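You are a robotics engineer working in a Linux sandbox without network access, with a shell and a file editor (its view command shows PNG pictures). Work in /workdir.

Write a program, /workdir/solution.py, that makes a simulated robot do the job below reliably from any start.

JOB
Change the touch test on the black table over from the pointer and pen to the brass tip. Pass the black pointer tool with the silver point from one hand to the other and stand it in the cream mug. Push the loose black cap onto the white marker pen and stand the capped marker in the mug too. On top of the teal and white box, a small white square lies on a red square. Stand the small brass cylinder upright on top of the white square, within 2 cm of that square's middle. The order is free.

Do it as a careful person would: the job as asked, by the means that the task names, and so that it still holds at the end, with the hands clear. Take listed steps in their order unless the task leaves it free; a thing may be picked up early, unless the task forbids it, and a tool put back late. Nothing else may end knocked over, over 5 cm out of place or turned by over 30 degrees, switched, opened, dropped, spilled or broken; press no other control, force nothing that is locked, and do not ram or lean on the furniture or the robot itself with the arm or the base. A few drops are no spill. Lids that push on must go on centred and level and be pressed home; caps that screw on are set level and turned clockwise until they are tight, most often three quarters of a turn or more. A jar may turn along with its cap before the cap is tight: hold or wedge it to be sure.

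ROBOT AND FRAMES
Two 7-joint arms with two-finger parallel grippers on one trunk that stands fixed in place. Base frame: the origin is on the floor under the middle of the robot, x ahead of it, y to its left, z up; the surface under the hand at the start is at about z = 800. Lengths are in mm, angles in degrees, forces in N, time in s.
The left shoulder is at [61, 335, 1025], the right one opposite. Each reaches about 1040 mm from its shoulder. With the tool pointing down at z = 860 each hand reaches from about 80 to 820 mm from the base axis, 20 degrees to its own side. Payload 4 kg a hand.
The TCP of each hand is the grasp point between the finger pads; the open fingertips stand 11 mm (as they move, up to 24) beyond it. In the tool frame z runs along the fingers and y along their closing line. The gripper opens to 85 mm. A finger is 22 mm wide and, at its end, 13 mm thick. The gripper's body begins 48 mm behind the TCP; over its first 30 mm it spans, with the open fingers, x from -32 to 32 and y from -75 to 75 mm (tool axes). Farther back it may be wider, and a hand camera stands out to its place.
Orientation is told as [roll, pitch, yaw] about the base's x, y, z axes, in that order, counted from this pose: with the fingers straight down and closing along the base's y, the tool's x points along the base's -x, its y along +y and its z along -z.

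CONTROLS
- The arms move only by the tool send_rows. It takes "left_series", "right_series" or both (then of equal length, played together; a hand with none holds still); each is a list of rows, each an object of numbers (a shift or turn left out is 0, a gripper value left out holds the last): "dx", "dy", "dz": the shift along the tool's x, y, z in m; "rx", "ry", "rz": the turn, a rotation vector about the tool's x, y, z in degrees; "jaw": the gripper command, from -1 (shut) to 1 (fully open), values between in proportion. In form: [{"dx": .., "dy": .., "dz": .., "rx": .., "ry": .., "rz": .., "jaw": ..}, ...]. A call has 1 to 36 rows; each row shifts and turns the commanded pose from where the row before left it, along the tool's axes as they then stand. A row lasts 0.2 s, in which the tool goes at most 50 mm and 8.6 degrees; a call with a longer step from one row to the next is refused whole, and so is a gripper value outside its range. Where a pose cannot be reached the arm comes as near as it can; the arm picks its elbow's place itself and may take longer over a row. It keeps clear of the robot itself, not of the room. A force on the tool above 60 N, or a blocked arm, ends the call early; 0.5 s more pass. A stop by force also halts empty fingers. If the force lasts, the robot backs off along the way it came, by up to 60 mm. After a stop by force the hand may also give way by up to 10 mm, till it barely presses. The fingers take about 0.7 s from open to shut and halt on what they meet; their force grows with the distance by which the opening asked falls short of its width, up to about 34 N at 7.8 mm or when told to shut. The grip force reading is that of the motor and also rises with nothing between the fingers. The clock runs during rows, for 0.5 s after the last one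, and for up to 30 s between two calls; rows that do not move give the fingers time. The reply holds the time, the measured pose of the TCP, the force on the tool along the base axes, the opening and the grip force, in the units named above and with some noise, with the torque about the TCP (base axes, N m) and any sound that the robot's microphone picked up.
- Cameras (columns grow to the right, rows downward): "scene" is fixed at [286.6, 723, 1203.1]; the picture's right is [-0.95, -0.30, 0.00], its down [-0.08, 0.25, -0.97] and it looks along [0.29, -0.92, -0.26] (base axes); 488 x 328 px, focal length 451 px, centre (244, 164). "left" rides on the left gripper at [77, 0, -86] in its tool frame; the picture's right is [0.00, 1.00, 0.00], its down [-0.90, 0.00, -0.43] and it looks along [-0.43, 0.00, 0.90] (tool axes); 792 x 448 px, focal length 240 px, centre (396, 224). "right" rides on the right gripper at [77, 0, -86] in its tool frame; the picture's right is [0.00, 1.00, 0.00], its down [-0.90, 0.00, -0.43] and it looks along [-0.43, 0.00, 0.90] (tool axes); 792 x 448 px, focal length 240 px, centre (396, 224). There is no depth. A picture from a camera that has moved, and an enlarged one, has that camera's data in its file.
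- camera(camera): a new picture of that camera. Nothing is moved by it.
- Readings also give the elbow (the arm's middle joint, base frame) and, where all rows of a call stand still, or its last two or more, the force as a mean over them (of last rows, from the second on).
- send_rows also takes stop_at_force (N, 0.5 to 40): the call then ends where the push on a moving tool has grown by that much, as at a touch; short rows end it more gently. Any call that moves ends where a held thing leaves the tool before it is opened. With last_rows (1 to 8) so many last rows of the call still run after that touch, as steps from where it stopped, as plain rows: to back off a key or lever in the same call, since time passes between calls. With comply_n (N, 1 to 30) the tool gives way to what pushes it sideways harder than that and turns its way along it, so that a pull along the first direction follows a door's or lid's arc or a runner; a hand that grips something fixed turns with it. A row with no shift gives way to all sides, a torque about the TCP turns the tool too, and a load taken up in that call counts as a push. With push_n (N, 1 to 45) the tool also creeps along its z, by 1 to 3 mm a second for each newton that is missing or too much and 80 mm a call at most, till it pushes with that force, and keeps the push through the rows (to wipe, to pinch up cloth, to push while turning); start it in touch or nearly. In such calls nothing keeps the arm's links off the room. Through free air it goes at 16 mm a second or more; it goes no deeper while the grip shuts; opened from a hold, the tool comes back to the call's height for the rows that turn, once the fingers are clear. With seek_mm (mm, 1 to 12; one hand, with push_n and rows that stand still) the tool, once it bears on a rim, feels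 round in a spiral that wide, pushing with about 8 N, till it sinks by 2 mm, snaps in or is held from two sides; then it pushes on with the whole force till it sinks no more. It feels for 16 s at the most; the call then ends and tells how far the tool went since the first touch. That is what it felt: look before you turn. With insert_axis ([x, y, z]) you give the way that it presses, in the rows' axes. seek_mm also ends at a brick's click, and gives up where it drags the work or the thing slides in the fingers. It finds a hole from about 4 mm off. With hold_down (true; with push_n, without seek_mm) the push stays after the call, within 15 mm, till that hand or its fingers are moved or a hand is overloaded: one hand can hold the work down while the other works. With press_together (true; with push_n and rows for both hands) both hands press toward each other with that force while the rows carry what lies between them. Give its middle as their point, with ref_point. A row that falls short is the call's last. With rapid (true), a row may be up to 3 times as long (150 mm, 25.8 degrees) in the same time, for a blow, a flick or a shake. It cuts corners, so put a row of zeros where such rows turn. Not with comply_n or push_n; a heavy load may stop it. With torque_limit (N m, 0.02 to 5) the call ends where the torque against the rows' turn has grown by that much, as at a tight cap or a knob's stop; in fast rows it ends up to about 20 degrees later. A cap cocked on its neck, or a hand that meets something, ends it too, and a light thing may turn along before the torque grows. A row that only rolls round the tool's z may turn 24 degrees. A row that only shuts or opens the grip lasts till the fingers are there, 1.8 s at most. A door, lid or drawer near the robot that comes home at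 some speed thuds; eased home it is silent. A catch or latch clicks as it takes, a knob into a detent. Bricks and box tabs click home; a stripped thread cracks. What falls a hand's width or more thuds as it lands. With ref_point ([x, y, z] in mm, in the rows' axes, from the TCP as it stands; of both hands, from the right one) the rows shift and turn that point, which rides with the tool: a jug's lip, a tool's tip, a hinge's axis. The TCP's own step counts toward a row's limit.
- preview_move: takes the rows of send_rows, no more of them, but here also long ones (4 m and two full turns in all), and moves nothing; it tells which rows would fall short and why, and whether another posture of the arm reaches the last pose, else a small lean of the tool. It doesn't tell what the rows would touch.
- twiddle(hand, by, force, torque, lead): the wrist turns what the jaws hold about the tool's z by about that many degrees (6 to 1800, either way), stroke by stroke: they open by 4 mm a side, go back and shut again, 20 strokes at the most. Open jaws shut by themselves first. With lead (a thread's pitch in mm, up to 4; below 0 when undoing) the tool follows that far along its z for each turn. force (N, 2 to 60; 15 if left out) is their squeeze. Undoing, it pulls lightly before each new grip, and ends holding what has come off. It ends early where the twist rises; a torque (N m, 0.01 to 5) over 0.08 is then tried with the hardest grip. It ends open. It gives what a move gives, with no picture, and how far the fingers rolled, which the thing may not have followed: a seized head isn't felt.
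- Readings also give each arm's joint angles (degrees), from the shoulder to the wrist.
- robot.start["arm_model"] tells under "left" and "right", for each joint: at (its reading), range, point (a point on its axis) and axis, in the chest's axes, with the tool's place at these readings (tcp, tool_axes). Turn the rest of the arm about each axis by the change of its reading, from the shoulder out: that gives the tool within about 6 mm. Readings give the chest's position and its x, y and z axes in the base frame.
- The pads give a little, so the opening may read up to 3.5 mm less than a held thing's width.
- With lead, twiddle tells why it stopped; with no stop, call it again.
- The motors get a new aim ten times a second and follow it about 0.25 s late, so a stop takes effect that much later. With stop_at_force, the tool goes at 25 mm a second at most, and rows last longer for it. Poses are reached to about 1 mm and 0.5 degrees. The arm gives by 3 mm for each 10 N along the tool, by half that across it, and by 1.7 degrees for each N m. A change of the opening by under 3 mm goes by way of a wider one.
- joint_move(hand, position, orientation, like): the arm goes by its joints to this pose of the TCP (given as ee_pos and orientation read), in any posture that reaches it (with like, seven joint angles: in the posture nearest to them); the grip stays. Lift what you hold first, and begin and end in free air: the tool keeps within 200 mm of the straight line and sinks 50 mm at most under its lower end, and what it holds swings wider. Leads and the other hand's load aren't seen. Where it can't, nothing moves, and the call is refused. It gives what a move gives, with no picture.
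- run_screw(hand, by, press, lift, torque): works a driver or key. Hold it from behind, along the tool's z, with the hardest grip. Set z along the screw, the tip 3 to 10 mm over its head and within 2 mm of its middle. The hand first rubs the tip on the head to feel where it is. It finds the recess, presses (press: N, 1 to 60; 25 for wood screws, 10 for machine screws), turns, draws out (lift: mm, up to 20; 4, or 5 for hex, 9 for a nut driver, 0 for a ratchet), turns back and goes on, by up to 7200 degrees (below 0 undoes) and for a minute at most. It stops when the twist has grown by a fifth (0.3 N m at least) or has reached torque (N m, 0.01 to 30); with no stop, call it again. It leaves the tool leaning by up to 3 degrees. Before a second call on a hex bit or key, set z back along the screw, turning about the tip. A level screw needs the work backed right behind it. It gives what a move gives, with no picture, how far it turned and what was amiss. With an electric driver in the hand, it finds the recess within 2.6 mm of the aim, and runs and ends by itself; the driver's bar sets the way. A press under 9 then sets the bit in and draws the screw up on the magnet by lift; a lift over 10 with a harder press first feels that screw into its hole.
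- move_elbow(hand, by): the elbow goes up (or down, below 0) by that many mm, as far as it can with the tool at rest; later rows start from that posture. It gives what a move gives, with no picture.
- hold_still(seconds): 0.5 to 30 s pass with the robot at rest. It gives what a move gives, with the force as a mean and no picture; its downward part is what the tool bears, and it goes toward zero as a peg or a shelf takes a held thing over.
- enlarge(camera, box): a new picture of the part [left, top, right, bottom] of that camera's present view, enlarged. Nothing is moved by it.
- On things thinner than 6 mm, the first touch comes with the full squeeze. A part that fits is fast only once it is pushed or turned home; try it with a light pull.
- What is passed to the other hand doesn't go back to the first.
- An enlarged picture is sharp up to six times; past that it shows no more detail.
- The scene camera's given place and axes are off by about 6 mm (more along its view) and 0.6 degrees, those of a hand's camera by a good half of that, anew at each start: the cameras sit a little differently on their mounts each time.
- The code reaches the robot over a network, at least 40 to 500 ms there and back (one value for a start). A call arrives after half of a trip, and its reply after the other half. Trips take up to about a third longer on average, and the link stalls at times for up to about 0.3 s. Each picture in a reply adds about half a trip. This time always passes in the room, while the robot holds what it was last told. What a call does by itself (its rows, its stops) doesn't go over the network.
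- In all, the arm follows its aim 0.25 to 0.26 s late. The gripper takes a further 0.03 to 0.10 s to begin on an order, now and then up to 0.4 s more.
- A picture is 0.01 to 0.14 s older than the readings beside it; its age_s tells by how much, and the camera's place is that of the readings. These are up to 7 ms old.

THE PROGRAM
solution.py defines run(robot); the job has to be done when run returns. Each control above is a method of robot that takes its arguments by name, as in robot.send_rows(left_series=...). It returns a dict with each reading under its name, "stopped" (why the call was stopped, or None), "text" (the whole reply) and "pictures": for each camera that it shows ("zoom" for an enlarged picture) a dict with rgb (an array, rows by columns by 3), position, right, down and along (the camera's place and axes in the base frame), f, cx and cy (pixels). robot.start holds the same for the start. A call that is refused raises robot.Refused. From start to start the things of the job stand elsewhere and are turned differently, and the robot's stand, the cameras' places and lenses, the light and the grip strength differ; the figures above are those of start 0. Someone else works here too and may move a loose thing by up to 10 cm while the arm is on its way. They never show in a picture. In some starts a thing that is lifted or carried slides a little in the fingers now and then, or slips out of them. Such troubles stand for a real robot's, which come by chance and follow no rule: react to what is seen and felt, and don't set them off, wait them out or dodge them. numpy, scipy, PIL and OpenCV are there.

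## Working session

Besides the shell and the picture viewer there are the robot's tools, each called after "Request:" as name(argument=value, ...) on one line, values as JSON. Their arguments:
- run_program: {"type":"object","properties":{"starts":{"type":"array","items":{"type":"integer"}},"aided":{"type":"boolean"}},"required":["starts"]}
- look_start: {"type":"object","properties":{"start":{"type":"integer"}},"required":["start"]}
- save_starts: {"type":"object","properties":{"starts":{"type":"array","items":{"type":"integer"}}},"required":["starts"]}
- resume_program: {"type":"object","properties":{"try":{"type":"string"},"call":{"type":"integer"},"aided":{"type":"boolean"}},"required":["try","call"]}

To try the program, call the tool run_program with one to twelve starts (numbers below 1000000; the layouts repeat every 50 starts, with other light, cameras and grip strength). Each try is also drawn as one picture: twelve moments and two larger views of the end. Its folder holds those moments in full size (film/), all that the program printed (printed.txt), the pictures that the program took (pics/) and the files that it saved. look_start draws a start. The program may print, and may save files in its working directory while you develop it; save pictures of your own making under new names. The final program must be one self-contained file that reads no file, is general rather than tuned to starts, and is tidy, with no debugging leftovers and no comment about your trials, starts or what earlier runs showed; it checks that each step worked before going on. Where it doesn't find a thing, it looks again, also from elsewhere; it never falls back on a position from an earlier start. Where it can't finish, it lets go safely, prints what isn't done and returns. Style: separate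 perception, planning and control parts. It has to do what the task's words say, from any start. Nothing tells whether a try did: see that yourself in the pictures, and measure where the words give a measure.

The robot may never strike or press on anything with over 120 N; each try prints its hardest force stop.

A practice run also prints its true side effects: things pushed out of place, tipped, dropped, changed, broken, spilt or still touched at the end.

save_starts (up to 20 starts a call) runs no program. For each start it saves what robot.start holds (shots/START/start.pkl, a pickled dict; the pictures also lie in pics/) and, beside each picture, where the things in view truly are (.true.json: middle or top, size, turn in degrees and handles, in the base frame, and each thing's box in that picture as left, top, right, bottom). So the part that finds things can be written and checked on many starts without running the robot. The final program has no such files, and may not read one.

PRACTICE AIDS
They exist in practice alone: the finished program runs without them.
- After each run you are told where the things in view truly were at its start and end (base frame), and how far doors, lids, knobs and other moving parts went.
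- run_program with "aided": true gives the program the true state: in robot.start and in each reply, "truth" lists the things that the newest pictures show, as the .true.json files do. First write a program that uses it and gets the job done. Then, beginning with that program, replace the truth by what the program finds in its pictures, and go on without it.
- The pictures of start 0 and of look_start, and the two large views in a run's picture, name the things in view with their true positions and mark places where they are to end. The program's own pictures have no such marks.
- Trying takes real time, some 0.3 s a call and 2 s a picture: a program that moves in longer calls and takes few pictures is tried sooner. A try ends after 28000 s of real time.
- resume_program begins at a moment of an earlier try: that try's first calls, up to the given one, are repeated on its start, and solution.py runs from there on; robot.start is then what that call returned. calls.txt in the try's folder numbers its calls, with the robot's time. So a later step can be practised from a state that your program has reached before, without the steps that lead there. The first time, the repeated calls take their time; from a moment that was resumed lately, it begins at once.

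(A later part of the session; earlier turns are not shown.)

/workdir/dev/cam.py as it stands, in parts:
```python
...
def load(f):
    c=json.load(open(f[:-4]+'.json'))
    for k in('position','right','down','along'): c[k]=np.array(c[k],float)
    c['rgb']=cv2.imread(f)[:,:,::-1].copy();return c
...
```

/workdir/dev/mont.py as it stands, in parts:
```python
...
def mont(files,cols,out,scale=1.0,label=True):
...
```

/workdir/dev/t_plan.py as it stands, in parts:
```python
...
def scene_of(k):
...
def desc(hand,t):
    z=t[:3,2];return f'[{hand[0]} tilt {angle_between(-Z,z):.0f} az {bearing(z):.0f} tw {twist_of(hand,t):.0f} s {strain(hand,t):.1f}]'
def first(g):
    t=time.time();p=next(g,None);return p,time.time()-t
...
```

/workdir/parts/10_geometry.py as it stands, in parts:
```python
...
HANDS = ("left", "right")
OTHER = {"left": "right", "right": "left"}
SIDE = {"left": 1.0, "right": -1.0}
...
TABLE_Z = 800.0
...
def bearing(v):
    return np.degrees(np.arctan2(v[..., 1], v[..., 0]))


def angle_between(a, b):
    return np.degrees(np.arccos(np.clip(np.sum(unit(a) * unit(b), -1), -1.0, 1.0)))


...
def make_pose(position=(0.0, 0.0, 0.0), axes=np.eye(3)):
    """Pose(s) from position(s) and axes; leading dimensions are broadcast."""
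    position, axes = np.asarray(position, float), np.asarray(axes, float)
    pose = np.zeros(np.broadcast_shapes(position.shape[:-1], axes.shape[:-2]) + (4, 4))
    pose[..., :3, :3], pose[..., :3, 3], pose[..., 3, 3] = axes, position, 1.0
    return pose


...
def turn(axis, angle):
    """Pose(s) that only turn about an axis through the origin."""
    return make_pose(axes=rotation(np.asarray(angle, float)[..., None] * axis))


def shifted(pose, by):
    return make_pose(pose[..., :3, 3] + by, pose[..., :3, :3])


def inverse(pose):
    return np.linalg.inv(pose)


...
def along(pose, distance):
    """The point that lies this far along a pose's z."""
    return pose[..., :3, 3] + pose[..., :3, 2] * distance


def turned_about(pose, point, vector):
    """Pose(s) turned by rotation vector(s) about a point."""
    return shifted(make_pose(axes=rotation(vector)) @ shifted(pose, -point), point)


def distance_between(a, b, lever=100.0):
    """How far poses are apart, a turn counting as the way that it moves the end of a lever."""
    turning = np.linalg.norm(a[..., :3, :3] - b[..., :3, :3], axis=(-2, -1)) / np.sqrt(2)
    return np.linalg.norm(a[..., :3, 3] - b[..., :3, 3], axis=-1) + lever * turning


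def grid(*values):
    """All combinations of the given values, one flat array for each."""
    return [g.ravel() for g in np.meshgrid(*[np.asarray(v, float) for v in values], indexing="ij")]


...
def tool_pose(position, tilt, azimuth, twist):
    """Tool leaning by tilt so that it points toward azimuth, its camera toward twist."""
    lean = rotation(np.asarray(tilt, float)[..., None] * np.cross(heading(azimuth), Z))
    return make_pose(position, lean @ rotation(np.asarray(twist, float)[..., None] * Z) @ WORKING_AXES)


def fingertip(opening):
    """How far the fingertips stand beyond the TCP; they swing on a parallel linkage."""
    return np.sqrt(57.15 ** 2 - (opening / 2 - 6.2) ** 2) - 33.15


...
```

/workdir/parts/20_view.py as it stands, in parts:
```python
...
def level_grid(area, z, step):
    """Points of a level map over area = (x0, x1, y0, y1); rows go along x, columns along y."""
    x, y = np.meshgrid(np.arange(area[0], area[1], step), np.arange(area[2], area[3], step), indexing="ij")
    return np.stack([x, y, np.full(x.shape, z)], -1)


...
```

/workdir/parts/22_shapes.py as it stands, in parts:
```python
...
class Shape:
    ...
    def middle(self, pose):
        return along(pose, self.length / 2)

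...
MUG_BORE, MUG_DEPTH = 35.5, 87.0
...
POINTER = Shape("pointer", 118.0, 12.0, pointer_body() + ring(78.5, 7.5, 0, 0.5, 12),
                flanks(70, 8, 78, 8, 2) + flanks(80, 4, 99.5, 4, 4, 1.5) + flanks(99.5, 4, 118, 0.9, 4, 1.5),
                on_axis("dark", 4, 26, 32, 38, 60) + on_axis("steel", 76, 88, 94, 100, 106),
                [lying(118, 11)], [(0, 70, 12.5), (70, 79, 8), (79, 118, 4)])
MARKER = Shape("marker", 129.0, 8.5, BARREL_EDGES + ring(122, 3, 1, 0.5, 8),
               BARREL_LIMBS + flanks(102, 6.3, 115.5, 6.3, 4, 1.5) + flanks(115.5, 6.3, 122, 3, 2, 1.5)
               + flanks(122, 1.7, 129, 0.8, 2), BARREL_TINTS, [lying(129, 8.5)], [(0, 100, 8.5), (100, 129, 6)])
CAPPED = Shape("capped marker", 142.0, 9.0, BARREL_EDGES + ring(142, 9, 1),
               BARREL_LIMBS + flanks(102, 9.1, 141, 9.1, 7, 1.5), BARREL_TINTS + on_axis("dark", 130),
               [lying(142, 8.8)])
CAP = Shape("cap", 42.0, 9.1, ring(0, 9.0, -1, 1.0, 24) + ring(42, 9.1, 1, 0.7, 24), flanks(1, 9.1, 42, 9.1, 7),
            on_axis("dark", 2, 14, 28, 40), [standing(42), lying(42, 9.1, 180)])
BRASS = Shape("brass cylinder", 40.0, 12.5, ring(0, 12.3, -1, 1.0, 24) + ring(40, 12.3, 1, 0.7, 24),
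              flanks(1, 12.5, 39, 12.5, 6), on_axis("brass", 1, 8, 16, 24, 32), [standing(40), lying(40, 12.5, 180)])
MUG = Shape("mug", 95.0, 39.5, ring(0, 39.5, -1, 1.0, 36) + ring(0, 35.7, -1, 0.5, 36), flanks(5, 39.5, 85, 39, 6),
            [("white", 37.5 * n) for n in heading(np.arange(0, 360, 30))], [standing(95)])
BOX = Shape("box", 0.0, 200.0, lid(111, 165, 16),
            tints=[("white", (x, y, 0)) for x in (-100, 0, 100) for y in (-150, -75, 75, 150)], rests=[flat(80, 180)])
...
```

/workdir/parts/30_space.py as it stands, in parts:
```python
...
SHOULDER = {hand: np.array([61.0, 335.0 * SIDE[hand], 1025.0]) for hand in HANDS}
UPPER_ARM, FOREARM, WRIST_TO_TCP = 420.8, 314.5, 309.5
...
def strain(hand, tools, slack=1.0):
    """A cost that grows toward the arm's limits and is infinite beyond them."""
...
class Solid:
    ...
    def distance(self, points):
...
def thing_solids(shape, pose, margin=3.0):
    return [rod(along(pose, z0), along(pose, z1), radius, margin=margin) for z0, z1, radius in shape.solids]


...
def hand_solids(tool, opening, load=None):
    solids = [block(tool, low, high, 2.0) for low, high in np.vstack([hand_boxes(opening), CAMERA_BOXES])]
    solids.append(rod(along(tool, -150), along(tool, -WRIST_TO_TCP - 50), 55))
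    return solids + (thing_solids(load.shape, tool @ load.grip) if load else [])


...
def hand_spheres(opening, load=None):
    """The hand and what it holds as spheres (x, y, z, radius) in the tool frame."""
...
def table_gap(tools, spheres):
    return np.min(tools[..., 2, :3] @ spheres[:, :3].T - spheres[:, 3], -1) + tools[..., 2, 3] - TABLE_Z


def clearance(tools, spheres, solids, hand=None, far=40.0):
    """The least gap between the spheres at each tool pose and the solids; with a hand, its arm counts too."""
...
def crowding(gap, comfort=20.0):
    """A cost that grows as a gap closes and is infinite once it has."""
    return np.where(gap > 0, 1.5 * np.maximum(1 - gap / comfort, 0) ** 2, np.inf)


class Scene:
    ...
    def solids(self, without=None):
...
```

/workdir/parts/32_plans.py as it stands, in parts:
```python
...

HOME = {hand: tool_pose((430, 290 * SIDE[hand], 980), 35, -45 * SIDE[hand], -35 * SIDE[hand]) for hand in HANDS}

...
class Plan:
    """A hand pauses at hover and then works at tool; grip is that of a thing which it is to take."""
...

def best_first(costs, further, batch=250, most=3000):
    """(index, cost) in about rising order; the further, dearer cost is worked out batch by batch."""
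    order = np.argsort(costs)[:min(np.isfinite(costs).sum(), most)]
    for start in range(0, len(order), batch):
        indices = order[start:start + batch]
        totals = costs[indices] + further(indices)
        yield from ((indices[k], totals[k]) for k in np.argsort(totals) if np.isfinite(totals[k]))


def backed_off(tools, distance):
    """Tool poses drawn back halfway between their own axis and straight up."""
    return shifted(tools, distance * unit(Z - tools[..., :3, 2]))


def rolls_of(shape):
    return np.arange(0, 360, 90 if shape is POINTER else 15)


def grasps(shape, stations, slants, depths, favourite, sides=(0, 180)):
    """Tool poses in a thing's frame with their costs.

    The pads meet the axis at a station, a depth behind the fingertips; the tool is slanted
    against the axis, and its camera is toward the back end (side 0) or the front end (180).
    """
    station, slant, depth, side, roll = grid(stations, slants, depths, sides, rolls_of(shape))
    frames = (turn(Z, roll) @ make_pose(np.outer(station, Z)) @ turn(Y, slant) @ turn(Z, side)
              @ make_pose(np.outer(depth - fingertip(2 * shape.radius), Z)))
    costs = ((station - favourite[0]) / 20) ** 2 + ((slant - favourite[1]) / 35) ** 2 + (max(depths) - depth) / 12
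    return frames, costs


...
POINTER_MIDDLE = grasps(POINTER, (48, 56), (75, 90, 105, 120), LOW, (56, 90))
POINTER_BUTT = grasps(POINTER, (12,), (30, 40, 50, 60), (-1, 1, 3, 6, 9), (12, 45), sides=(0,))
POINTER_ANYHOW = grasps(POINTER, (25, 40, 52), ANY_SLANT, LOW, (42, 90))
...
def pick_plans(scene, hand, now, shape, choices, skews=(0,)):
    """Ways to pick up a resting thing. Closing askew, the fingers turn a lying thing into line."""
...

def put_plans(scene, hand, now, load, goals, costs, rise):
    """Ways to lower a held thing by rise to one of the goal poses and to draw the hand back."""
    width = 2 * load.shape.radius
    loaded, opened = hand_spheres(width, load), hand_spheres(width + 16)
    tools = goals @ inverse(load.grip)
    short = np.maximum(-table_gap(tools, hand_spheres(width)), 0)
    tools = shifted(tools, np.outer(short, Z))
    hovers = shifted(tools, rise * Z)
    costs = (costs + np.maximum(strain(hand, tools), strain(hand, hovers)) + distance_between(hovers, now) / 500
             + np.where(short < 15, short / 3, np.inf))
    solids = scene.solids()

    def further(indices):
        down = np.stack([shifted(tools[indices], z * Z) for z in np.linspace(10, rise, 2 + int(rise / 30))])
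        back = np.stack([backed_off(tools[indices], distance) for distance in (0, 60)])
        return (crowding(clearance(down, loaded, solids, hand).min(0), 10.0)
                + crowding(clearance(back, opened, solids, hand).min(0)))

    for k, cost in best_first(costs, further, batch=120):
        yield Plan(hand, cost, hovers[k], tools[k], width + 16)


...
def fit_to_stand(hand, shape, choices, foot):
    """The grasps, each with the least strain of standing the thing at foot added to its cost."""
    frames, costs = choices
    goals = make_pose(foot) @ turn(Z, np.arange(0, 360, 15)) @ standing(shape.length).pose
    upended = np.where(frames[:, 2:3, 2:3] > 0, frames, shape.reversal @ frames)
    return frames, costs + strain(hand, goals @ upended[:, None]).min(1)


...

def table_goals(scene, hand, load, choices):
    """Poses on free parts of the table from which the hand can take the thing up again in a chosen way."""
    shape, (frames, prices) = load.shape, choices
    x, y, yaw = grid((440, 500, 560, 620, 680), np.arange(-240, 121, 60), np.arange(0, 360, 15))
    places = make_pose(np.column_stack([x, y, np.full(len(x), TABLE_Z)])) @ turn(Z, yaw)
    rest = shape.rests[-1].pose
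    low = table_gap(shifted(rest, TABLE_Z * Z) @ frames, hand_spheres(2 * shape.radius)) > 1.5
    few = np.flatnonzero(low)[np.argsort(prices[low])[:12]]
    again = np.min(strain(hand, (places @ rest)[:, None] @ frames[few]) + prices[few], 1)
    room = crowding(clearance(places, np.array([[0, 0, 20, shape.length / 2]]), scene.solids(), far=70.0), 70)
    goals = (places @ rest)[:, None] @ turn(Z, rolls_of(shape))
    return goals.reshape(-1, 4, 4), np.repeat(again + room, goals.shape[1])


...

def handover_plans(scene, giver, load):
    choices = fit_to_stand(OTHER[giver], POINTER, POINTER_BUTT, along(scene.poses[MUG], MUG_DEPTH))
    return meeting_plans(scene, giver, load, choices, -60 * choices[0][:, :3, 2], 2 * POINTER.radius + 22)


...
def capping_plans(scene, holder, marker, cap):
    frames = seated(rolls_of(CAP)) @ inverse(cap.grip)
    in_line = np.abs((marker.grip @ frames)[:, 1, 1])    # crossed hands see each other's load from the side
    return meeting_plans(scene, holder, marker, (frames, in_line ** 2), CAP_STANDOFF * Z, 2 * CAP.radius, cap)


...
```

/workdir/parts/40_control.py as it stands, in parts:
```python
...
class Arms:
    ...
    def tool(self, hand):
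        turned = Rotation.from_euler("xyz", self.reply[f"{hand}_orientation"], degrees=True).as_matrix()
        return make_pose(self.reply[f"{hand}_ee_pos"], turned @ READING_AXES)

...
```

View /workdir/dev/m1.png

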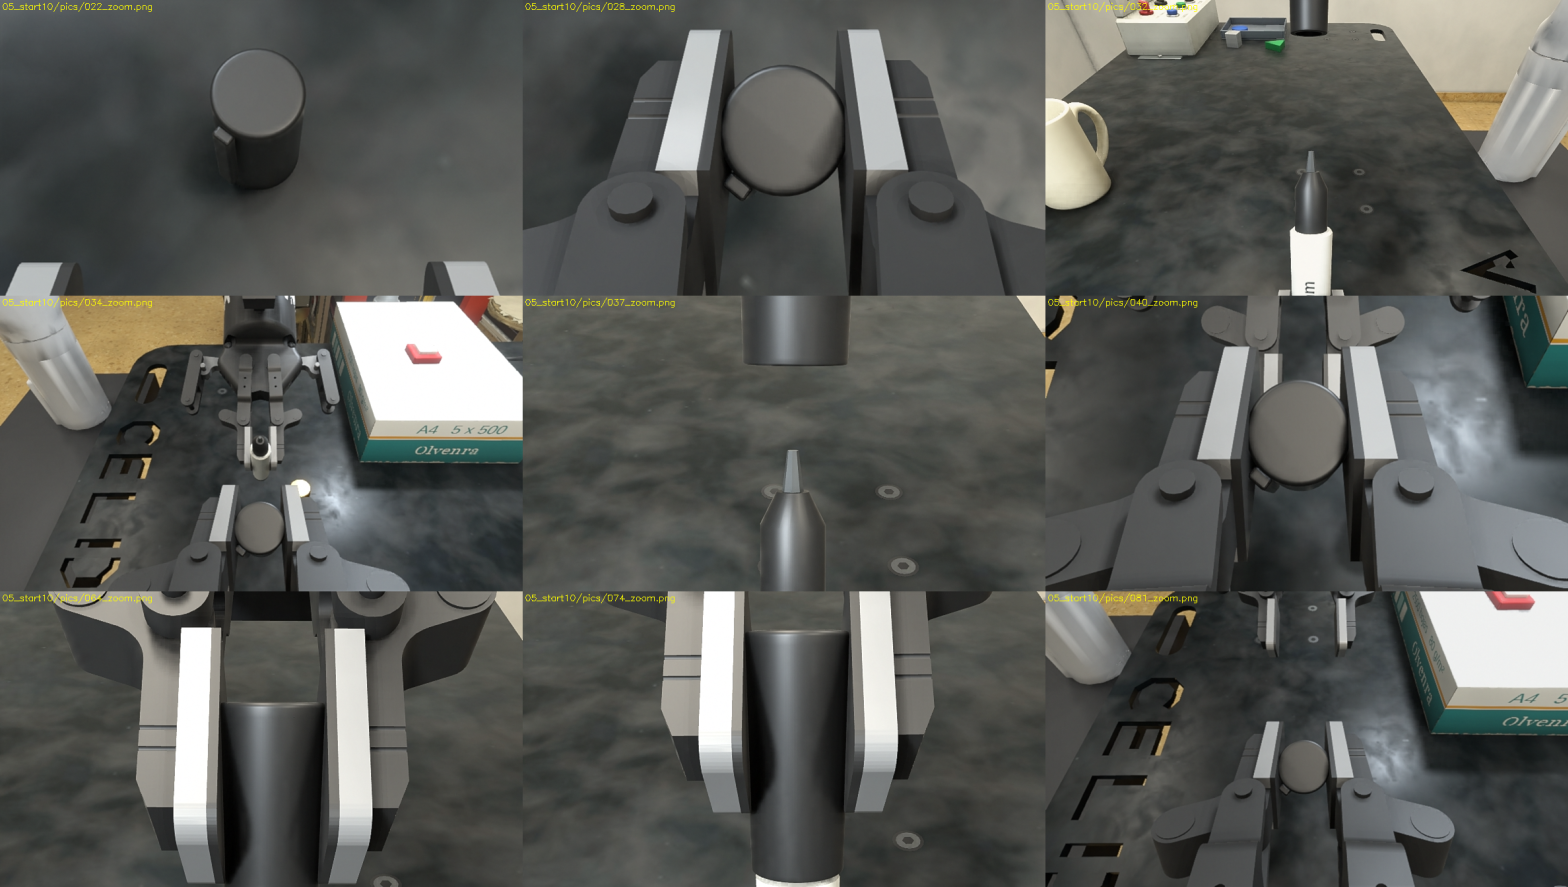

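```bash
cd /workdir/dev; cat > t_roles.py <<'E'
from t_plan import *
for k in range(30):
    s=scene_of(k);floor=along(s.poses[MUG],MUG_DEPTH)
    out=f'{k:2d} ptr {POINTER.middle(s.poses[POINTER])[:2].round()} mug {floor[:2].round()}'
    for h in HANDS:
        c=[first(pick_plans(s,h,HOME[h],POINTER,ch,sk))[0] for ch,sk in((POINTER_MIDDLE,(0,)),(POINTER_ANYHOW,np.arange(-45,46,15)))]
        m=fit_to_stand(OTHER[h],POINTER,POINTER_BUTT,floor)[1].min()
        out+=f' | {h[0]} gives: '+' '.join('  - ' if p is None else f'{p.cost:4.1f}' for p in c)+f' mug {m:4.1f}'
    print(out)
E
python3 t_roles.py
```

```text
 0 ptr [ 770. -274.] mug [ 692. -320.] | l gives:   -   5.0 mug  0.0 | r gives:   -   3.2 mug  0.3
 1 ptr [943.  80.] mug [ 595. -291.] | l gives:   -   6.8 mug  0.2 | r gives:   -    -  mug  0.0
 2 ptr [850. -12.] mug [740. -81.] | l gives:   -    -  mug  0.0 | r gives:   -    -  mug  0.0
 3 ptr [868. -35.] mug [ 642. -205.] | l gives:   -   3.9 mug  0.0 | r gives:   -   2.0 mug  0.0
 4 ptr [840. 108.] mug [ 617. -182.] | l gives:   -   4.3 mug  0.0 | r gives:   -   3.5 mug  0.0
 5 ptr [506. -45.] mug [ 583. -205.] | l gives:  0.5  0.8 mug  0.2 | r gives:  0.3  0.7 mug  0.0
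 6 ptr [796. -56.] mug [ 630. -267.] | l gives:   -   5.2 mug  0.1 | r gives:   -   2.3 mug  0.0
 7 ptr [741. -47.] mug [ 643. -174.] | l gives:  1.9  1.6 mug  0.0 | r gives:  1.0  0.9 mug  0.0
 8 ptr [902. -41.] mug [ 760. -162.] | l gives:   -   6.5 mug  0.0 | r gives:   -   6.6 mug  0.0
 9 ptr [907. -27.] mug [ 737. -215.] | l gives:   -    -  mug  0.0 | r gives:   -   4.8 mug  0.1
10 ptr [865.  68.] mug [ 689. -177.] | l gives:   -   3.5 mug  0.0 | r gives:   -   6.5 mug  0.0
11 ptr [ 559. -100.] mug [ 722. -114.] | l gives:  1.0  1.3 mug  0.0 | r gives:  0.6  1.0 mug  0.0
12 ptr [653.  52.] mug [ 712. -115.] | l gives:   -   7.9 mug  0.0 | r gives:   -   7.5 mug  0.0
13 ptr [919.  24.] mug [ 794. -288.] | l gives:   -   3.9 mug  0.0 | r gives:   -   6.0 mug  0.7
14 ptr [802.   1.] mug [ 551. -249.] | l gives:   -   3.6 mug  0.2 | r gives:   -   3.4 mug  0.0
15 ptr [474. -90.] mug [ 635. -353.] | l gives:  0.6  0.6 mug  0.0 | r gives:  0.2  0.2 mug  0.2
16 ptr [594. -34.] mug [ 595. -343.] | l gives:  2.0  2.0 mug  0.2 | r gives:  1.8  1.7 mug  0.1
17 ptr [775.  33.] mug [ 706. -111.] | l gives:   -   2.5 mug  0.0 | r gives:   -   3.0 mug  0.0
18 ptr [753. -99.] mug [643. -94.] | l gives:   -   5.9 mug  0.0 | r gives:  3.1  2.4 mug  0.0
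19 ptr [697.  -6.] mug [ 716. -297.] | l gives:   -   4.8 mug  0.0 | r gives:   -   4.1 mug  0.3
20 ptr [851. -56.] mug [ 718. -224.] | l gives:  2.8  2.8 mug  0.0 | r gives:   -   2.8 mug  0.1
21 ptr [837.  11.] mug [ 549. -310.] | l gives:   -   4.5 mug  0.2 | r gives:   -   5.3 mug  0.0
22 ptr [675.   7.] mug [ 713. -177.] | l gives:  0.9  0.9 mug  0.0 | r gives:  0.7  0.7 mug  0.0
23 ptr [740.  -9.] mug [ 713. -215.] | l gives:   -   2.4 mug  0.0 | r gives:  3.4  1.5 mug  0.0
24 ptr [909. -28.] mug [ 721. -164.] | l gives:   -   6.7 mug  0.0 | r gives:   -   5.4 mug  0.0
25 ptr [708. -72.] mug [ 620. -260.] | l gives:  1.3  1.1 mug  0.1 | r gives:  1.4  1.3 mug  0.0
26 ptr [912. -45.] mug [ 694. -198.] | l gives:   -   5.0 mug  0.0 | r gives:   -   3.0 mug  0.0
27 ptr [826.  69.] mug [ 684. -133.] | l gives:   -    -  mug  0.0 | r gives:   -   3.8 mug  0.0
28 ptr [902. -16.] mug [ 807. -229.] | l gives:   -   3.7 mug  0.0 | r gives:   -   3.1 mug  0.4
29 ptr [627. -57.] mug [ 729. -225.] | l gives:  1.9  2.1 mug  0.0 | r gives:  1.1  1.2 mug  0.1
```

```bash
cd /workdir/dev; cat > t_far.py <<'E'
from t_plan import *
ims=[]
for k in map(int,sys.argv[1:]):
    s=scene_of(k);P=s.poses[POINTER]
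    im=np.full((420,520,3),255,np.uint8)
    def px(p):return (int((350-p[1])*.7),int((1100-p[0])*.6))
    pts=level_grid((400,1100,-400,350),815,3)
    for z,col in((875,(200,200,200)),(812,(120,120,120))):
        pts[...,2]=z
        d=np.min([so.distance(pts)+so.margin for so in s.solids()],0)
        for p in pts[d<0]:cv2.circle(im,px(p),1,col,-1)
    cv2.line(im,px(P[:3,3]),px(along(P,70)),(0,0,0),12);cv2.line(im,px(P[:3,3]),px(along(P,118)),(0,0,0),3)
    out=f'{k} yaw {bearing(P[:3,2]):.0f}'
    for h,col in zip(HANDS,((255,0,0),(0,0,255))):
        p=first(pick_plans(s,h,HOME[h],POINTER,POINTER_ANYHOW,np.arange(-45,46,15)))[0]
        if p:
            sk=90-angle_between(p.tool[:3,1],P[:3,2])
            out+=f' | {p.cost:.1f} {desc(h,p.tool)} skew {sk:.0f} o{p.opening:.0f} gap {clearance(p.tool[None],hand_spheres(p.opening),s.solids(POINTER),h)[0]:.0f}'
            cv2.line(im,px(p.tool[:3,3]),px(along(p.tool,-309)),col,2)
            cv2.line(im,*[px(p.tool[:3,3]+q*p.tool[:3,1]*p.opening/2) for q in(-1,1)],col,2)
    cv2.putText(im,str(k),(5,20),0,.7,(0,0,0),2);ims.append(im);print(out)
mont(ims,4,'m1.png',.75)
E
python3 t_far.py 0 1 2 8 9 12 13 19 21 24 27 10
```

```text
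0 yaw -89 | 5.0 [l tilt 40 az -59 tw -59 s 0.9] skew 30 o50 gap 21 | 3.2 [r tilt 30 az -74 tw 106 s 0.9] skew -15 o50 gap 12
1 yaw 108 | 6.8 [l tilt 40 az -27 tw -27 s 1.0] skew -45 o80 gap 5
2 yaw 68
8 yaw 85 | 6.5 [l tilt 50 az -50 tw -50 s 0.8] skew -45 o80 gap 12 | 6.6 [r tilt 40 az 40 tw 40 s 0.6] skew -45 o80 gap 3
9 yaw -103 | 4.8 [r tilt 40 az 47 tw 47 s 1.0] skew 30 o50 gap 40
12 yaw 168 | 7.9 [l tilt 50 az 33 tw 33 s 0.5] skew -45 o50 gap 4 | 7.5 [r tilt 50 az 33 tw 33 s 0.2] skew -45 o50 gap 4
13 yaw -33 | 3.9 [l tilt 30 az -33 tw -33 s 1.0] skew 0 o50 gap 12 | 6.0 [r tilt 40 az 12 tw 12 s 1.0] skew 45 o80 gap 14
19 yaw -175 | 4.8 [l tilt 30 az 35 tw 35 s 0.6] skew -30 o50 gap 1 | 4.1 [r tilt 30 az 35 tw 35 s 0.0] skew -30 o50 gap 1
21 yaw 107 | 4.5 [l tilt 30 az -43 tw -43 s 0.7] skew -30 o80 gap 9 | 5.3 [r tilt 40 az 62 tw 62 s 0.7] skew -45 o80 gap 34
24 yaw 89 | 6.7 [l tilt 50 az -46 tw -46 s 0.7] skew -45 o80 gap 11 | 5.4 [r tilt 40 az 44 tw 44 s 0.8] skew -45 o80 gap 23
27 yaw -114 | 3.8 [r tilt 40 az 66 tw 66 s 0.9] skew 0 o50 gap 10
10 yaw 106 | 3.5 [l tilt 30 az -44 tw -44 s 0.9] skew -30 o80 gap 40 | 6.5 [r tilt 50 az 61 tw 61 s 0.8] skew -45 o80 gap 14
```

View /workdir/dev/m1.png

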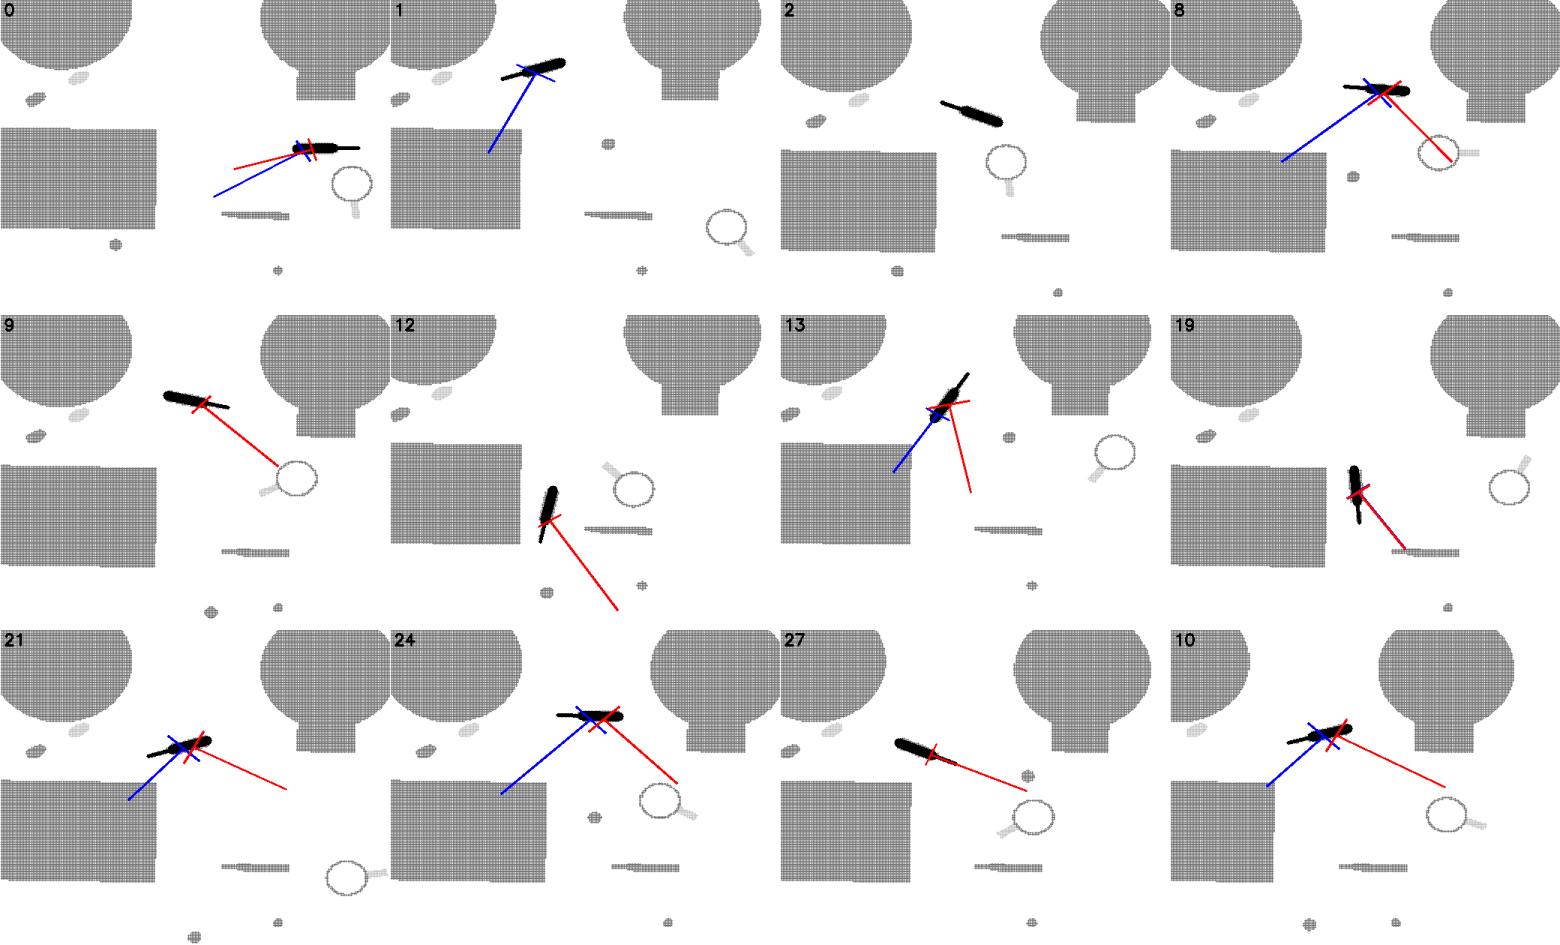

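```bash
cd /workdir; cat > dev/ed.py <<'E'
def sub(f,a,b):
    f='/workdir/parts/'+f;s=open(f).read();assert s.count(a)==1,(f,a[:60],s.count(a));open(f,'w').write(s.replace(a,b))
def between(f,a,b,new):
    """replace from the start of a up to (not including) b"""
    f='/workdir/parts/'+f;s=open(f).read();assert s.count(a)==1,(f,a,s.count(a));i=s.index(a);j=len(s) if b is None else s.index(b,i+len(a));open(f,'w').write(s[:i]+new+s[j:])
E
cd dev; python3 - <<'E'
from ed import *
F='32_plans.py'
sub(F,'tool_pose((430, 290 * SIDE[hand], 980), 35, -45 * SIDE[hand], -35 * SIDE[hand])','tool_pose((465, 300 * SIDE[hand], 950), 15, -30 * SIDE[hand], -30 * SIDE[hand])')
between(F,'def grasps(','def put_plans(','''def grasps(shape, stations, slants, favourite, depths=(-2, 0, 2, 4, 6.5, 9), sides=(0, 180)):
    """Tool poses in a thing's frame with their costs.

    The pads meet the axis at a station, a depth behind the fingertips; the tool is slanted
    against the axis, and its camera is toward the back end (side 0) or the front end (180).
    """
    station, slant, depth, side, roll = grid(stations, slants, depths, sides, rolls_of(shape))
    frames = (turn(Z, roll) @ make_pose(np.outer(station, Z)) @ turn(Y, slant) @ turn(Z, side)
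              @ make_pose(np.outer(depth - fingertip(2 * shape.radius), Z)))
    costs = ((station - favourite[0]) / 25) ** 2 + ((slant - favourite[1]) / 45) ** 2 + (max(depths) - depth) / 10
    return frames, costs


def from_either_end(shape, choices):
    frames, costs = choices
    return np.concatenate([frames, shape.reversal @ frames]), np.tile(costs, 2)


END_SLANTS = (30, 40, 50, 60)
ANY_SLANTS = (20, 30, 40, 50, 60, 75, 90, 105, 120, 130, 140, 150, 160)
DEEP = (-2, 0, 2, 4, 6.5, 9, 12)
POINTER_FRONT = grasps(POINTER, (48, 56), ANY_SLANTS[2:-2], (56, 95))
POINTER_BUTT = grasps(POINTER, (12,), END_SLANTS, (12, 45))
POINTER_ANYHOW = grasps(POINTER, (14, 28, 42, 56), ANY_SLANTS, (48, 90))
MARKER_MIDDLE = grasps(MARKER, (30, 45, 60), (60, 75, 90, 105), (50, 80), sides=(180,))
MARKER_ANYHOW = grasps(MARKER, (20, 50, 80), ANY_SLANTS, (55, 90))
CAP_END = grasps(CAP, (10,), (15, 25, 35, 45, 55), (10, 35), DEEP)
CAP_ANYHOW = grasps(CAP, (12, 21, 30), ANY_SLANTS, (15, 60))
CAPPED_END = from_either_end(CAPPED, grasps(CAPPED, (16,), END_SLANTS, (16, 45)))
CAPPED_ANYHOW = grasps(CAPPED, (40, 71, 102), ANY_SLANTS, (71, 90))
BRASS_END = from_either_end(BRASS, grasps(BRASS, (15,), END_SLANTS, (15, 42), DEEP))
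BRASS_ANYHOW = grasps(BRASS, (12, 20, 28), ANY_SLANTS, (20, 90))


def pick_plans(scene, hand, now, shape, choices, askew=False):
    """Ways to pick up a resting thing. Closing askew, the fingers turn and roll a lying thing into line."""
    pose, width = scene.poses[shape], 2 * shape.radius
    frames, costs = choices
    askew = askew and abs(pose[2, 2]) < 0.5
    usable = np.flatnonzero(table_gap(pose @ frames, hand_spheres(width)) > 1.5)
    index, skew, roll, spare = grid(usable, np.arange(-45, 46, 15) if askew else (0,),
                                    (-15, 0, 15) if askew and shape is POINTER else (0,), (14, 26, 56))
    frames, openings = frames[index.astype(int)], width + spare
    tools = turned_about(pose @ turn(Z, roll) @ frames, along(pose @ frames, fingertip(width) - 8), np.outer(skew, Z))
    hovers = backed_off(tools, 70)
    costs = (costs[index.astype(int)] + (skew / 30) ** 2 + 0.4 * (spare < 20) + 0.2 * (spare > 30)
             + 12 * tools[:, 2, 1] ** 2 + distance_between(hovers, now) / 1500
             + np.maximum(strain(hand, tools), strain(hand, hovers)))
    for opening in np.unique(openings):
        group = np.flatnonzero((openings == opening) & np.isfinite(costs))
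        spheres = hand_spheres(opening)
        fingers = spheres[spheres[:, 2] > -20]
        way = np.stack([tools[group], backed_off(tools[group], 20)])
        gaps = clearance(way, fingers, thing_solids(shape, pose, margin=1.5)).min(0)
        costs[group] += crowding(gaps, 4.0) + crowding(table_gap(tools[group], spheres) - 1.5, 2.0) / 3
    solids = scene.solids(without=shape)

    def further(indices):
        extra = np.zeros(len(indices))
        for opening in np.unique(openings[indices]):
            group = openings[indices] == opening
            way = np.stack([backed_off(tools[indices[group]], distance) for distance in (0, 20, 45, 70)])
            spheres = hand_spheres(opening)
            extra[group] = (crowding(clearance(way, spheres, solids, hand).min(0))
                            + crowding(clearance(way[0], spheres, thing_solids(shape, pose, margin=0.0)), 1.0))
        return extra

    for k, cost in best_first(costs, further):
        yield Plan(hand, cost, hovers[k], tools[k], openings[k], inverse(frames[k]))


''')
sub(F,'''def best_first(costs, further, batch=250, most=3000):
    """(index, cost) in about rising order; the further, dearer cost is worked out batch by batch."""
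    order = np.argsort(costs)[:min(np.isfinite(costs).sum(), most)]
    for start in range(0, len(order), batch):
        indices = order[start:start + batch]
        totals = costs[indices] + further(indices)
        yield from ((indices[k], totals[k]) for k in np.argsort(totals) if np.isfinite(totals[k]))
''','''def best_first(costs, further, batch=200, most=6000):
    """(index, cost) in about rising order; the further, dearer cost is worked out batch by batch."""
    order = np.argsort(costs)[:min(np.isfinite(costs).sum(), most)]
    waiting = []
    for start in range(0, len(order), batch):
        indices = order[start:start + batch]
        waiting = sorted(waiting + [w for w in zip(costs[indices] + further(indices), indices) if np.isfinite(w[0])])
        while waiting and waiting[0][0] < costs[indices[-1]] + 0.4 * (1 + start / batch):
            yield waiting.pop(0)[::-1]
    yield from (w[::-1] for w in waiting)
''')
between(F,'def table_goals(','def handover_plans(','''def free_below(scene, points, radius):
    """A cost for what stands on the table under these points."""
    column = np.array([(0, 0, z, radius) for z in (20, 80)], float)
    gaps = clearance(make_pose(points * (1, 1, 0) + TABLE_Z * Z), column, scene.solids(), far=70.0)
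    return crowding(gaps + 1, 70), gaps


def table_goals(scene, taker, load, choices):
    """Poses on free parts of the table from which a hand can take the thing up again in a chosen way."""
    shape, (frames, prices) = load.shape, choices
    x, y, yaw = grid((440, 500, 560, 620, 680), np.arange(-300, 121, 60), np.arange(0, 360, 15))
    places = make_pose(np.column_stack([x, y, np.full(len(x), TABLE_Z)])) @ turn(Z, yaw)
    rest = shape.rests[-1].pose
    lying_tools = shifted(rest, TABLE_Z * Z) @ frames
    low = (table_gap(lying_tools, hand_spheres(2 * shape.radius)) > 1.5) & (np.abs(lying_tools[:, 2, 1]) < 0.1)
    few = np.flatnonzero(low)[np.argsort(prices[low])[:12]]
    again = np.min(strain(taker, (places @ rest)[:, None] @ frames[few]) + prices[few], 1)
    room = 2 * crowding(room_round(scene, places[:, :3, 3]) - shape.length / 2, 70)
    goals = (places @ rest)[:, None] @ turn(Z, rolls_of(shape))
    return goals.reshape(-1, 4, 4), np.repeat(again + room, goals.shape[1])


def meeting_tools(scene, holder):
    """Tool poses low over a free part of the table between the arms, with their costs."""
    x, y = grid((420, 470, 520), np.arange(-150, 101, 50))
    spots = np.column_stack([x, y, np.full(len(x), TABLE_Z)])
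    prices = np.abs(x - 470) / 300 + np.abs(y) / 200 + 2 * np.maximum(1 - room_round(scene, spots) / 130, 0)
    spot, height, tilt, azimuth, twist = grid(np.argsort(prices)[:2], (110, 170), np.arange(15, 91, 15),
                                              np.arange(-120, 121, 20), np.arange(-135, 136, 15))
    spot = spot.astype(int)
    tools = tool_pose(spots[spot] + np.outer(height, Z), tilt, azimuth, twist)
    costs = strain(holder, tools) + (height - 110) / 150 + 3 * np.maximum(tools[:, 2, 1] ** 2 - 0.5, 0)
    best = np.argsort(costs)[:2500]
    return tools[best], costs[best]


def meeting_plans(scene, holder, load, choices, backs, opening, brought=None):
    """Ways for the other hand, open that wide or bringing a load, to meet a held thing in the air.

    The choices are its tool poses in the thing's frame, and backs the shifts from them to its hover.
    """
    partner, (frames, prices) = OTHER[holder], choices
    width, spheres = 2 * load.shape.radius, hand_spheres(opening)
    near, off = load.grip @ frames, load.grip @ shifted(frames, backs)
    in_the_way = hand_solids(np.eye(4), width + 16) + hand_solids(make_pose(-30 * Z), width + 16)
    prices = prices + crowding(clearance(np.stack([near, (near + off) / 2, off]), spheres, in_the_way).min(0))
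    kept = np.argsort(prices)[:min(np.isfinite(prices).sum(), 32)]

    tools, own = meeting_tools(scene, holder)
    meets = tools[:, None] @ near[kept]
    apart = (along(tools, -WRIST_TO_TCP)[:, None, 1] - along(meets, -WRIST_TO_TCP)[..., 1]) * SIDE[holder]
    costs = (own[:, None] + prices[kept] + strain(partner, meets) + crowding(apart - 150, 280)).ravel()
    solids = scene.solids()

    def poses_of(indices):
        tool, choice = tools[indices // len(kept)], kept[indices % len(kept)]
        return tool, tool @ near[choice], tool @ off[choice]

    def further(indices):
        tool, meet, hover = poses_of(indices)
        extra = strain(partner, hover) / 2 + strain(holder, tool @ make_pose(-70 * Z)) / 2
        for hand, poses, body in ((holder, tool, hand_spheres(width, load)), (partner, meet, spheres),
                                  (partner, hover, hand_spheres(opening, brought))):
            extra += crowding(np.minimum(clearance(poses, body, solids, hand), table_gap(poses, body)) - 10, 30)
        return extra

    for k, cost in best_first(costs, further, batch=120):
        tool, meet, hover = poses_of(k)
        yield Plan(holder, cost, tool, tool, partner=Plan(partner, cost, hover, meet, opening))


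''')
between(F,'def free_below(','def table_goals(','''def room_round(scene, points):
    """How far it is from points on the table to whatever stands there."""
    column = np.array([(0, 0, 15, 0), (0, 0, 60, 0)], float)
    return clearance(make_pose(points), column, scene.solids(), far=200.0)


''')
sub(F,'''    choices = fit_to_stand(OTHER[giver], POINTER, POINTER_BUTT, along(scene.poses[MUG], MUG_DEPTH))
    return meeting_plans(scene, giver, load, choices, -60 * choices[0][:, :3, 2], 2 * POINTER.radius + 22)''',
'''    frames, costs = fit_to_stand(OTHER[giver], POINTER, POINTER_BUTT, along(scene.poses[MUG], MUG_DEPTH))
    return meeting_plans(scene, giver, load, (frames, costs), -60 * frames[:, :3, 2], 2 * POINTER.radius + 22)''')
sub(F,'''    return frames, costs + strain(hand, goals @ upended[:, None]).min(1)''',
'''    camera_low = upended[:, 2, 0] > 0
    return frames, costs + strain(hand, goals @ upended[:, None]).min(1) + 0.7 * camera_low''')
sub(F,'(frames, in_line ** 2)','(frames, 3 * in_line ** 2)')
E
cat > t_roles.py <<'E'
from t_plan import *
for k in map(int,sys.argv[1:]):
    s=scene_of(k);P=s.poses[POINTER]
    out=f'{k:2d}'
    for h in HANDS:
      for ch in (POINTER_FRONT,POINTER_ANYHOW):
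        p,dt=first(pick_plans(s,h,HOME[h],POINTER,ch,True))
        if p:
            g=inverse(p.grip)
            out+=f' | {dt:.0f}s {p.cost:.1f} {h[0]} tilt {angle_between(-Z,p.tool[:3,2]):.0f} s{strain(h,p.tool):.1f} st{along(g,20)[2]:.0f} sl{angle_between(g[:3,2],Z):.0f} sk{90-angle_between(p.tool[:3,1],P[:3,2]):.0f} ln{np.degrees(p.tool[2,1]):.0f} o{p.opening:.0f} gap{clearance(p.tool[None],hand_spheres(p.opening),s.solids(POINTER),h)[0]:.0f}'
            break
    print(out)
E
python3 t_roles.py 0 1 2 3 4 6 8 9 10 12 13 14 17 19 20 21 24 26 27 28
```

```text
 0 | 0s 4.5 l tilt 50 s1.0 st25 sl40 sk15 ln0 o50 gap34 | 0s 3.2 r tilt 21 s0.4 st48 sl75 sk14 ln15 o80 gap16
 1 | 0s 6.5 l tilt 40 s0.9 st49 sl130 sk-45 ln-0 o80 gap1
 2
 3 | 0s 3.9 l tilt 40 s0.6 st55 sl50 sk-30 ln0 o80 gap40 | 0s 2.1 r tilt 30 s0.6 st48 sl60 sk0 ln0 o50 gap40
 4 | 0s 3.7 l tilt 50 s1.1 st59 sl140 sk15 ln-0 o50 gap14 | 0s 2.6 r tilt 40 s0.6 st57 sl130 sk15 ln-0 o50 gap17
 6 | 0s 4.0 l tilt 21 s1.0 st48 sl75 sk14 ln-15 o80 gap11 | 0s 1.8 r tilt 30 s0.5 st56 sl120 sk15 ln-0 o50 gap40
 8 | 0s 6.2 l tilt 50 s0.8 st51 sl140 sk-45 ln-0 o80 gap7 | 0s 5.1 r tilt 33 s0.9 st53 sl60 sk-29 ln15 o80 gap27
 9 | 0s 3.7 r tilt 40 s1.0 st57 sl130 sk30 ln-0 o50 gap40
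10 | 0s 3.1 l tilt 30 s0.8 st56 sl120 sk-30 ln-0 o80 gap33 | 0s 6.0 r tilt 50 s0.8 st53 sl40 sk-45 ln0 o80 gap21
12 | 1s 5.3 l tilt 21 s0.4 st49 sl105 sk-29 ln-15 o50 gap3 | 0s 4.6 r tilt 21 s0.6 st55 sl75 sk14 ln-15 o50 gap3
13 | 0s 3.4 l tilt 40 s0.6 st55 sl50 sk15 ln0 o50 gap9 | 0s 5.8 r tilt 40 s1.0 st47 sl50 sk45 ln0 o80 gap12
14 | 0s 3.1 l tilt 30 s0.4 st56 sl60 sk30 ln0 o50 gap12 | 0s 3.0 r tilt 40 s1.1 st57 sl130 sk15 ln-0 o50 gap40
17 | 0s 2.8 l tilt 15 s0.8 st47 sl105 sk15 ln-0 o50 gap4 | 0s 3.1 r tilt 30 s0.2 st48 sl120 sk-15 ln-0 o50 gap1
19 | 0s 3.6 l tilt 40 s0.4 st57 sl130 sk-30 ln-0 o50 gap8 | 0s 3.1 r tilt 21 s0.0 st57 sl105 sk0 ln-15 o50 gap5
20 | 0s 2.0 l tilt 40 s0.4 st57 sl130 sk0 ln-0 o50 gap22 | 0s 2.2 r tilt 30 s0.8 st56 sl120 sk-15 ln-0 o50 gap40
21 | 0s 4.8 l tilt 33 s0.3 st51 sl120 sk-29 ln-15 o80 gap8 | 0s 4.9 r tilt 33 s0.7 st53 sl60 sk-29 ln15 o80 gap27
24 | 0s 6.7 l tilt 50 s0.7 st51 sl140 sk-45 ln-0 o80 gap7 | 0s 5.4 r tilt 40 s0.9 st55 sl50 sk-45 ln0 o80 gap34
26 | 0s 3.9 l tilt 50 s0.6 st59 sl140 sk30 ln-0 o50 gap25 | 0s 2.2 r tilt 40 s0.6 st57 sl130 sk0 ln-0 o50 gap40
27 | 0s 8.4 l tilt 21 s1.7 st15 sl105 sk-29 ln-15 o50 gap0 | 0s 2.8 r tilt 40 s0.9 st57 sl130 sk0 ln-0 o50 gap12
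28 | 0s 2.8 l tilt 40 s0.9 st57 sl130 sk15 ln-0 o50 gap40 | 0s 2.3 r tilt 40 s0.6 st57 sl130 sk0 ln-0 o50 gap40
```

```bash
cd /workdir/dev; cat > t_x.py <<'E'
from t_plan import *
s=scene_of(2);P=s.poses[POINTER];print(s.poses[BOX][:3,3],POINTER.middle(P),bearing(P[:3,2]),s.poses[BRASS][:3,3])
sol=s.solids(POINTER)
for h,az,tilts in(('left',-67,(30,40,50,60)),('left',-52,(30,40,50)),('right',23,(20,30,40)),('right',38,(30,40,50)),('right',53,(40,50,60)),('right',68,(50,60,70))):
  for tilt in tilts:
    t=tool_pose(along(P,50)+8*Z,tilt,az,az)
    g=[clearance(t[None],hand_spheres(70),[x],h)[0] for x in sol]
    print(h,az,tilt,'strain',strain(h,t).round(1),'span',np.linalg.norm(along(t,-309.5)-SHOULDER[h]).round(),'gap',np.min(g).round(),np.argmin(g),len(sol))
E
python3 t_x.py
```

```text
[653. 217. 880.] [850. -12. 811.] 68.00000000000001 [497. 126. 840.]
left -67 30 strain inf span 758.0 gap -17.0 11 21
left -67 40 strain inf span 729.0 gap 9.0 16 21
left -67 50 strain 0.8 span 706.0 gap -4.0 16 21
left -67 60 strain 0.8 span 691.0 gap -23.0 16 21
left -52 30 strain inf span 731.0 gap 9.0 4 21
left -52 40 strain 0.6 span 693.0 gap -3.0 16 21
left -52 50 strain 0.3 span 662.0 gap -20.0 16 21
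right 23 20 strain inf span 745.0 gap 6.0 4 21
right 23 30 strain 0.6 span 694.0 gap -13.0 4 21
right 23 40 strain 0.2 span 648.0 gap -33.0 4 21
right 38 30 strain 0.7 span 702.0 gap -13.0 4 21
right 38 40 strain 0.2 span 658.0 gap -33.0 4 21
right 38 50 strain 0.0 span 622.0 gap -40.0 4 21
right 53 40 strain 0.5 span 685.0 gap -27.0 4 21
right 53 50 strain 0.3 span 655.0 gap -37.0 4 21
right 53 60 strain 0.3 span 634.0 gap -43.0 4 21
right 68 50 strain 0.8 span 703.0 gap -20.0 4 21
right 68 60 strain 0.8 span 690.0 gap -26.0 4 21
right 68 70 strain 0.9 span 686.0 gap -26.0 4 21
```

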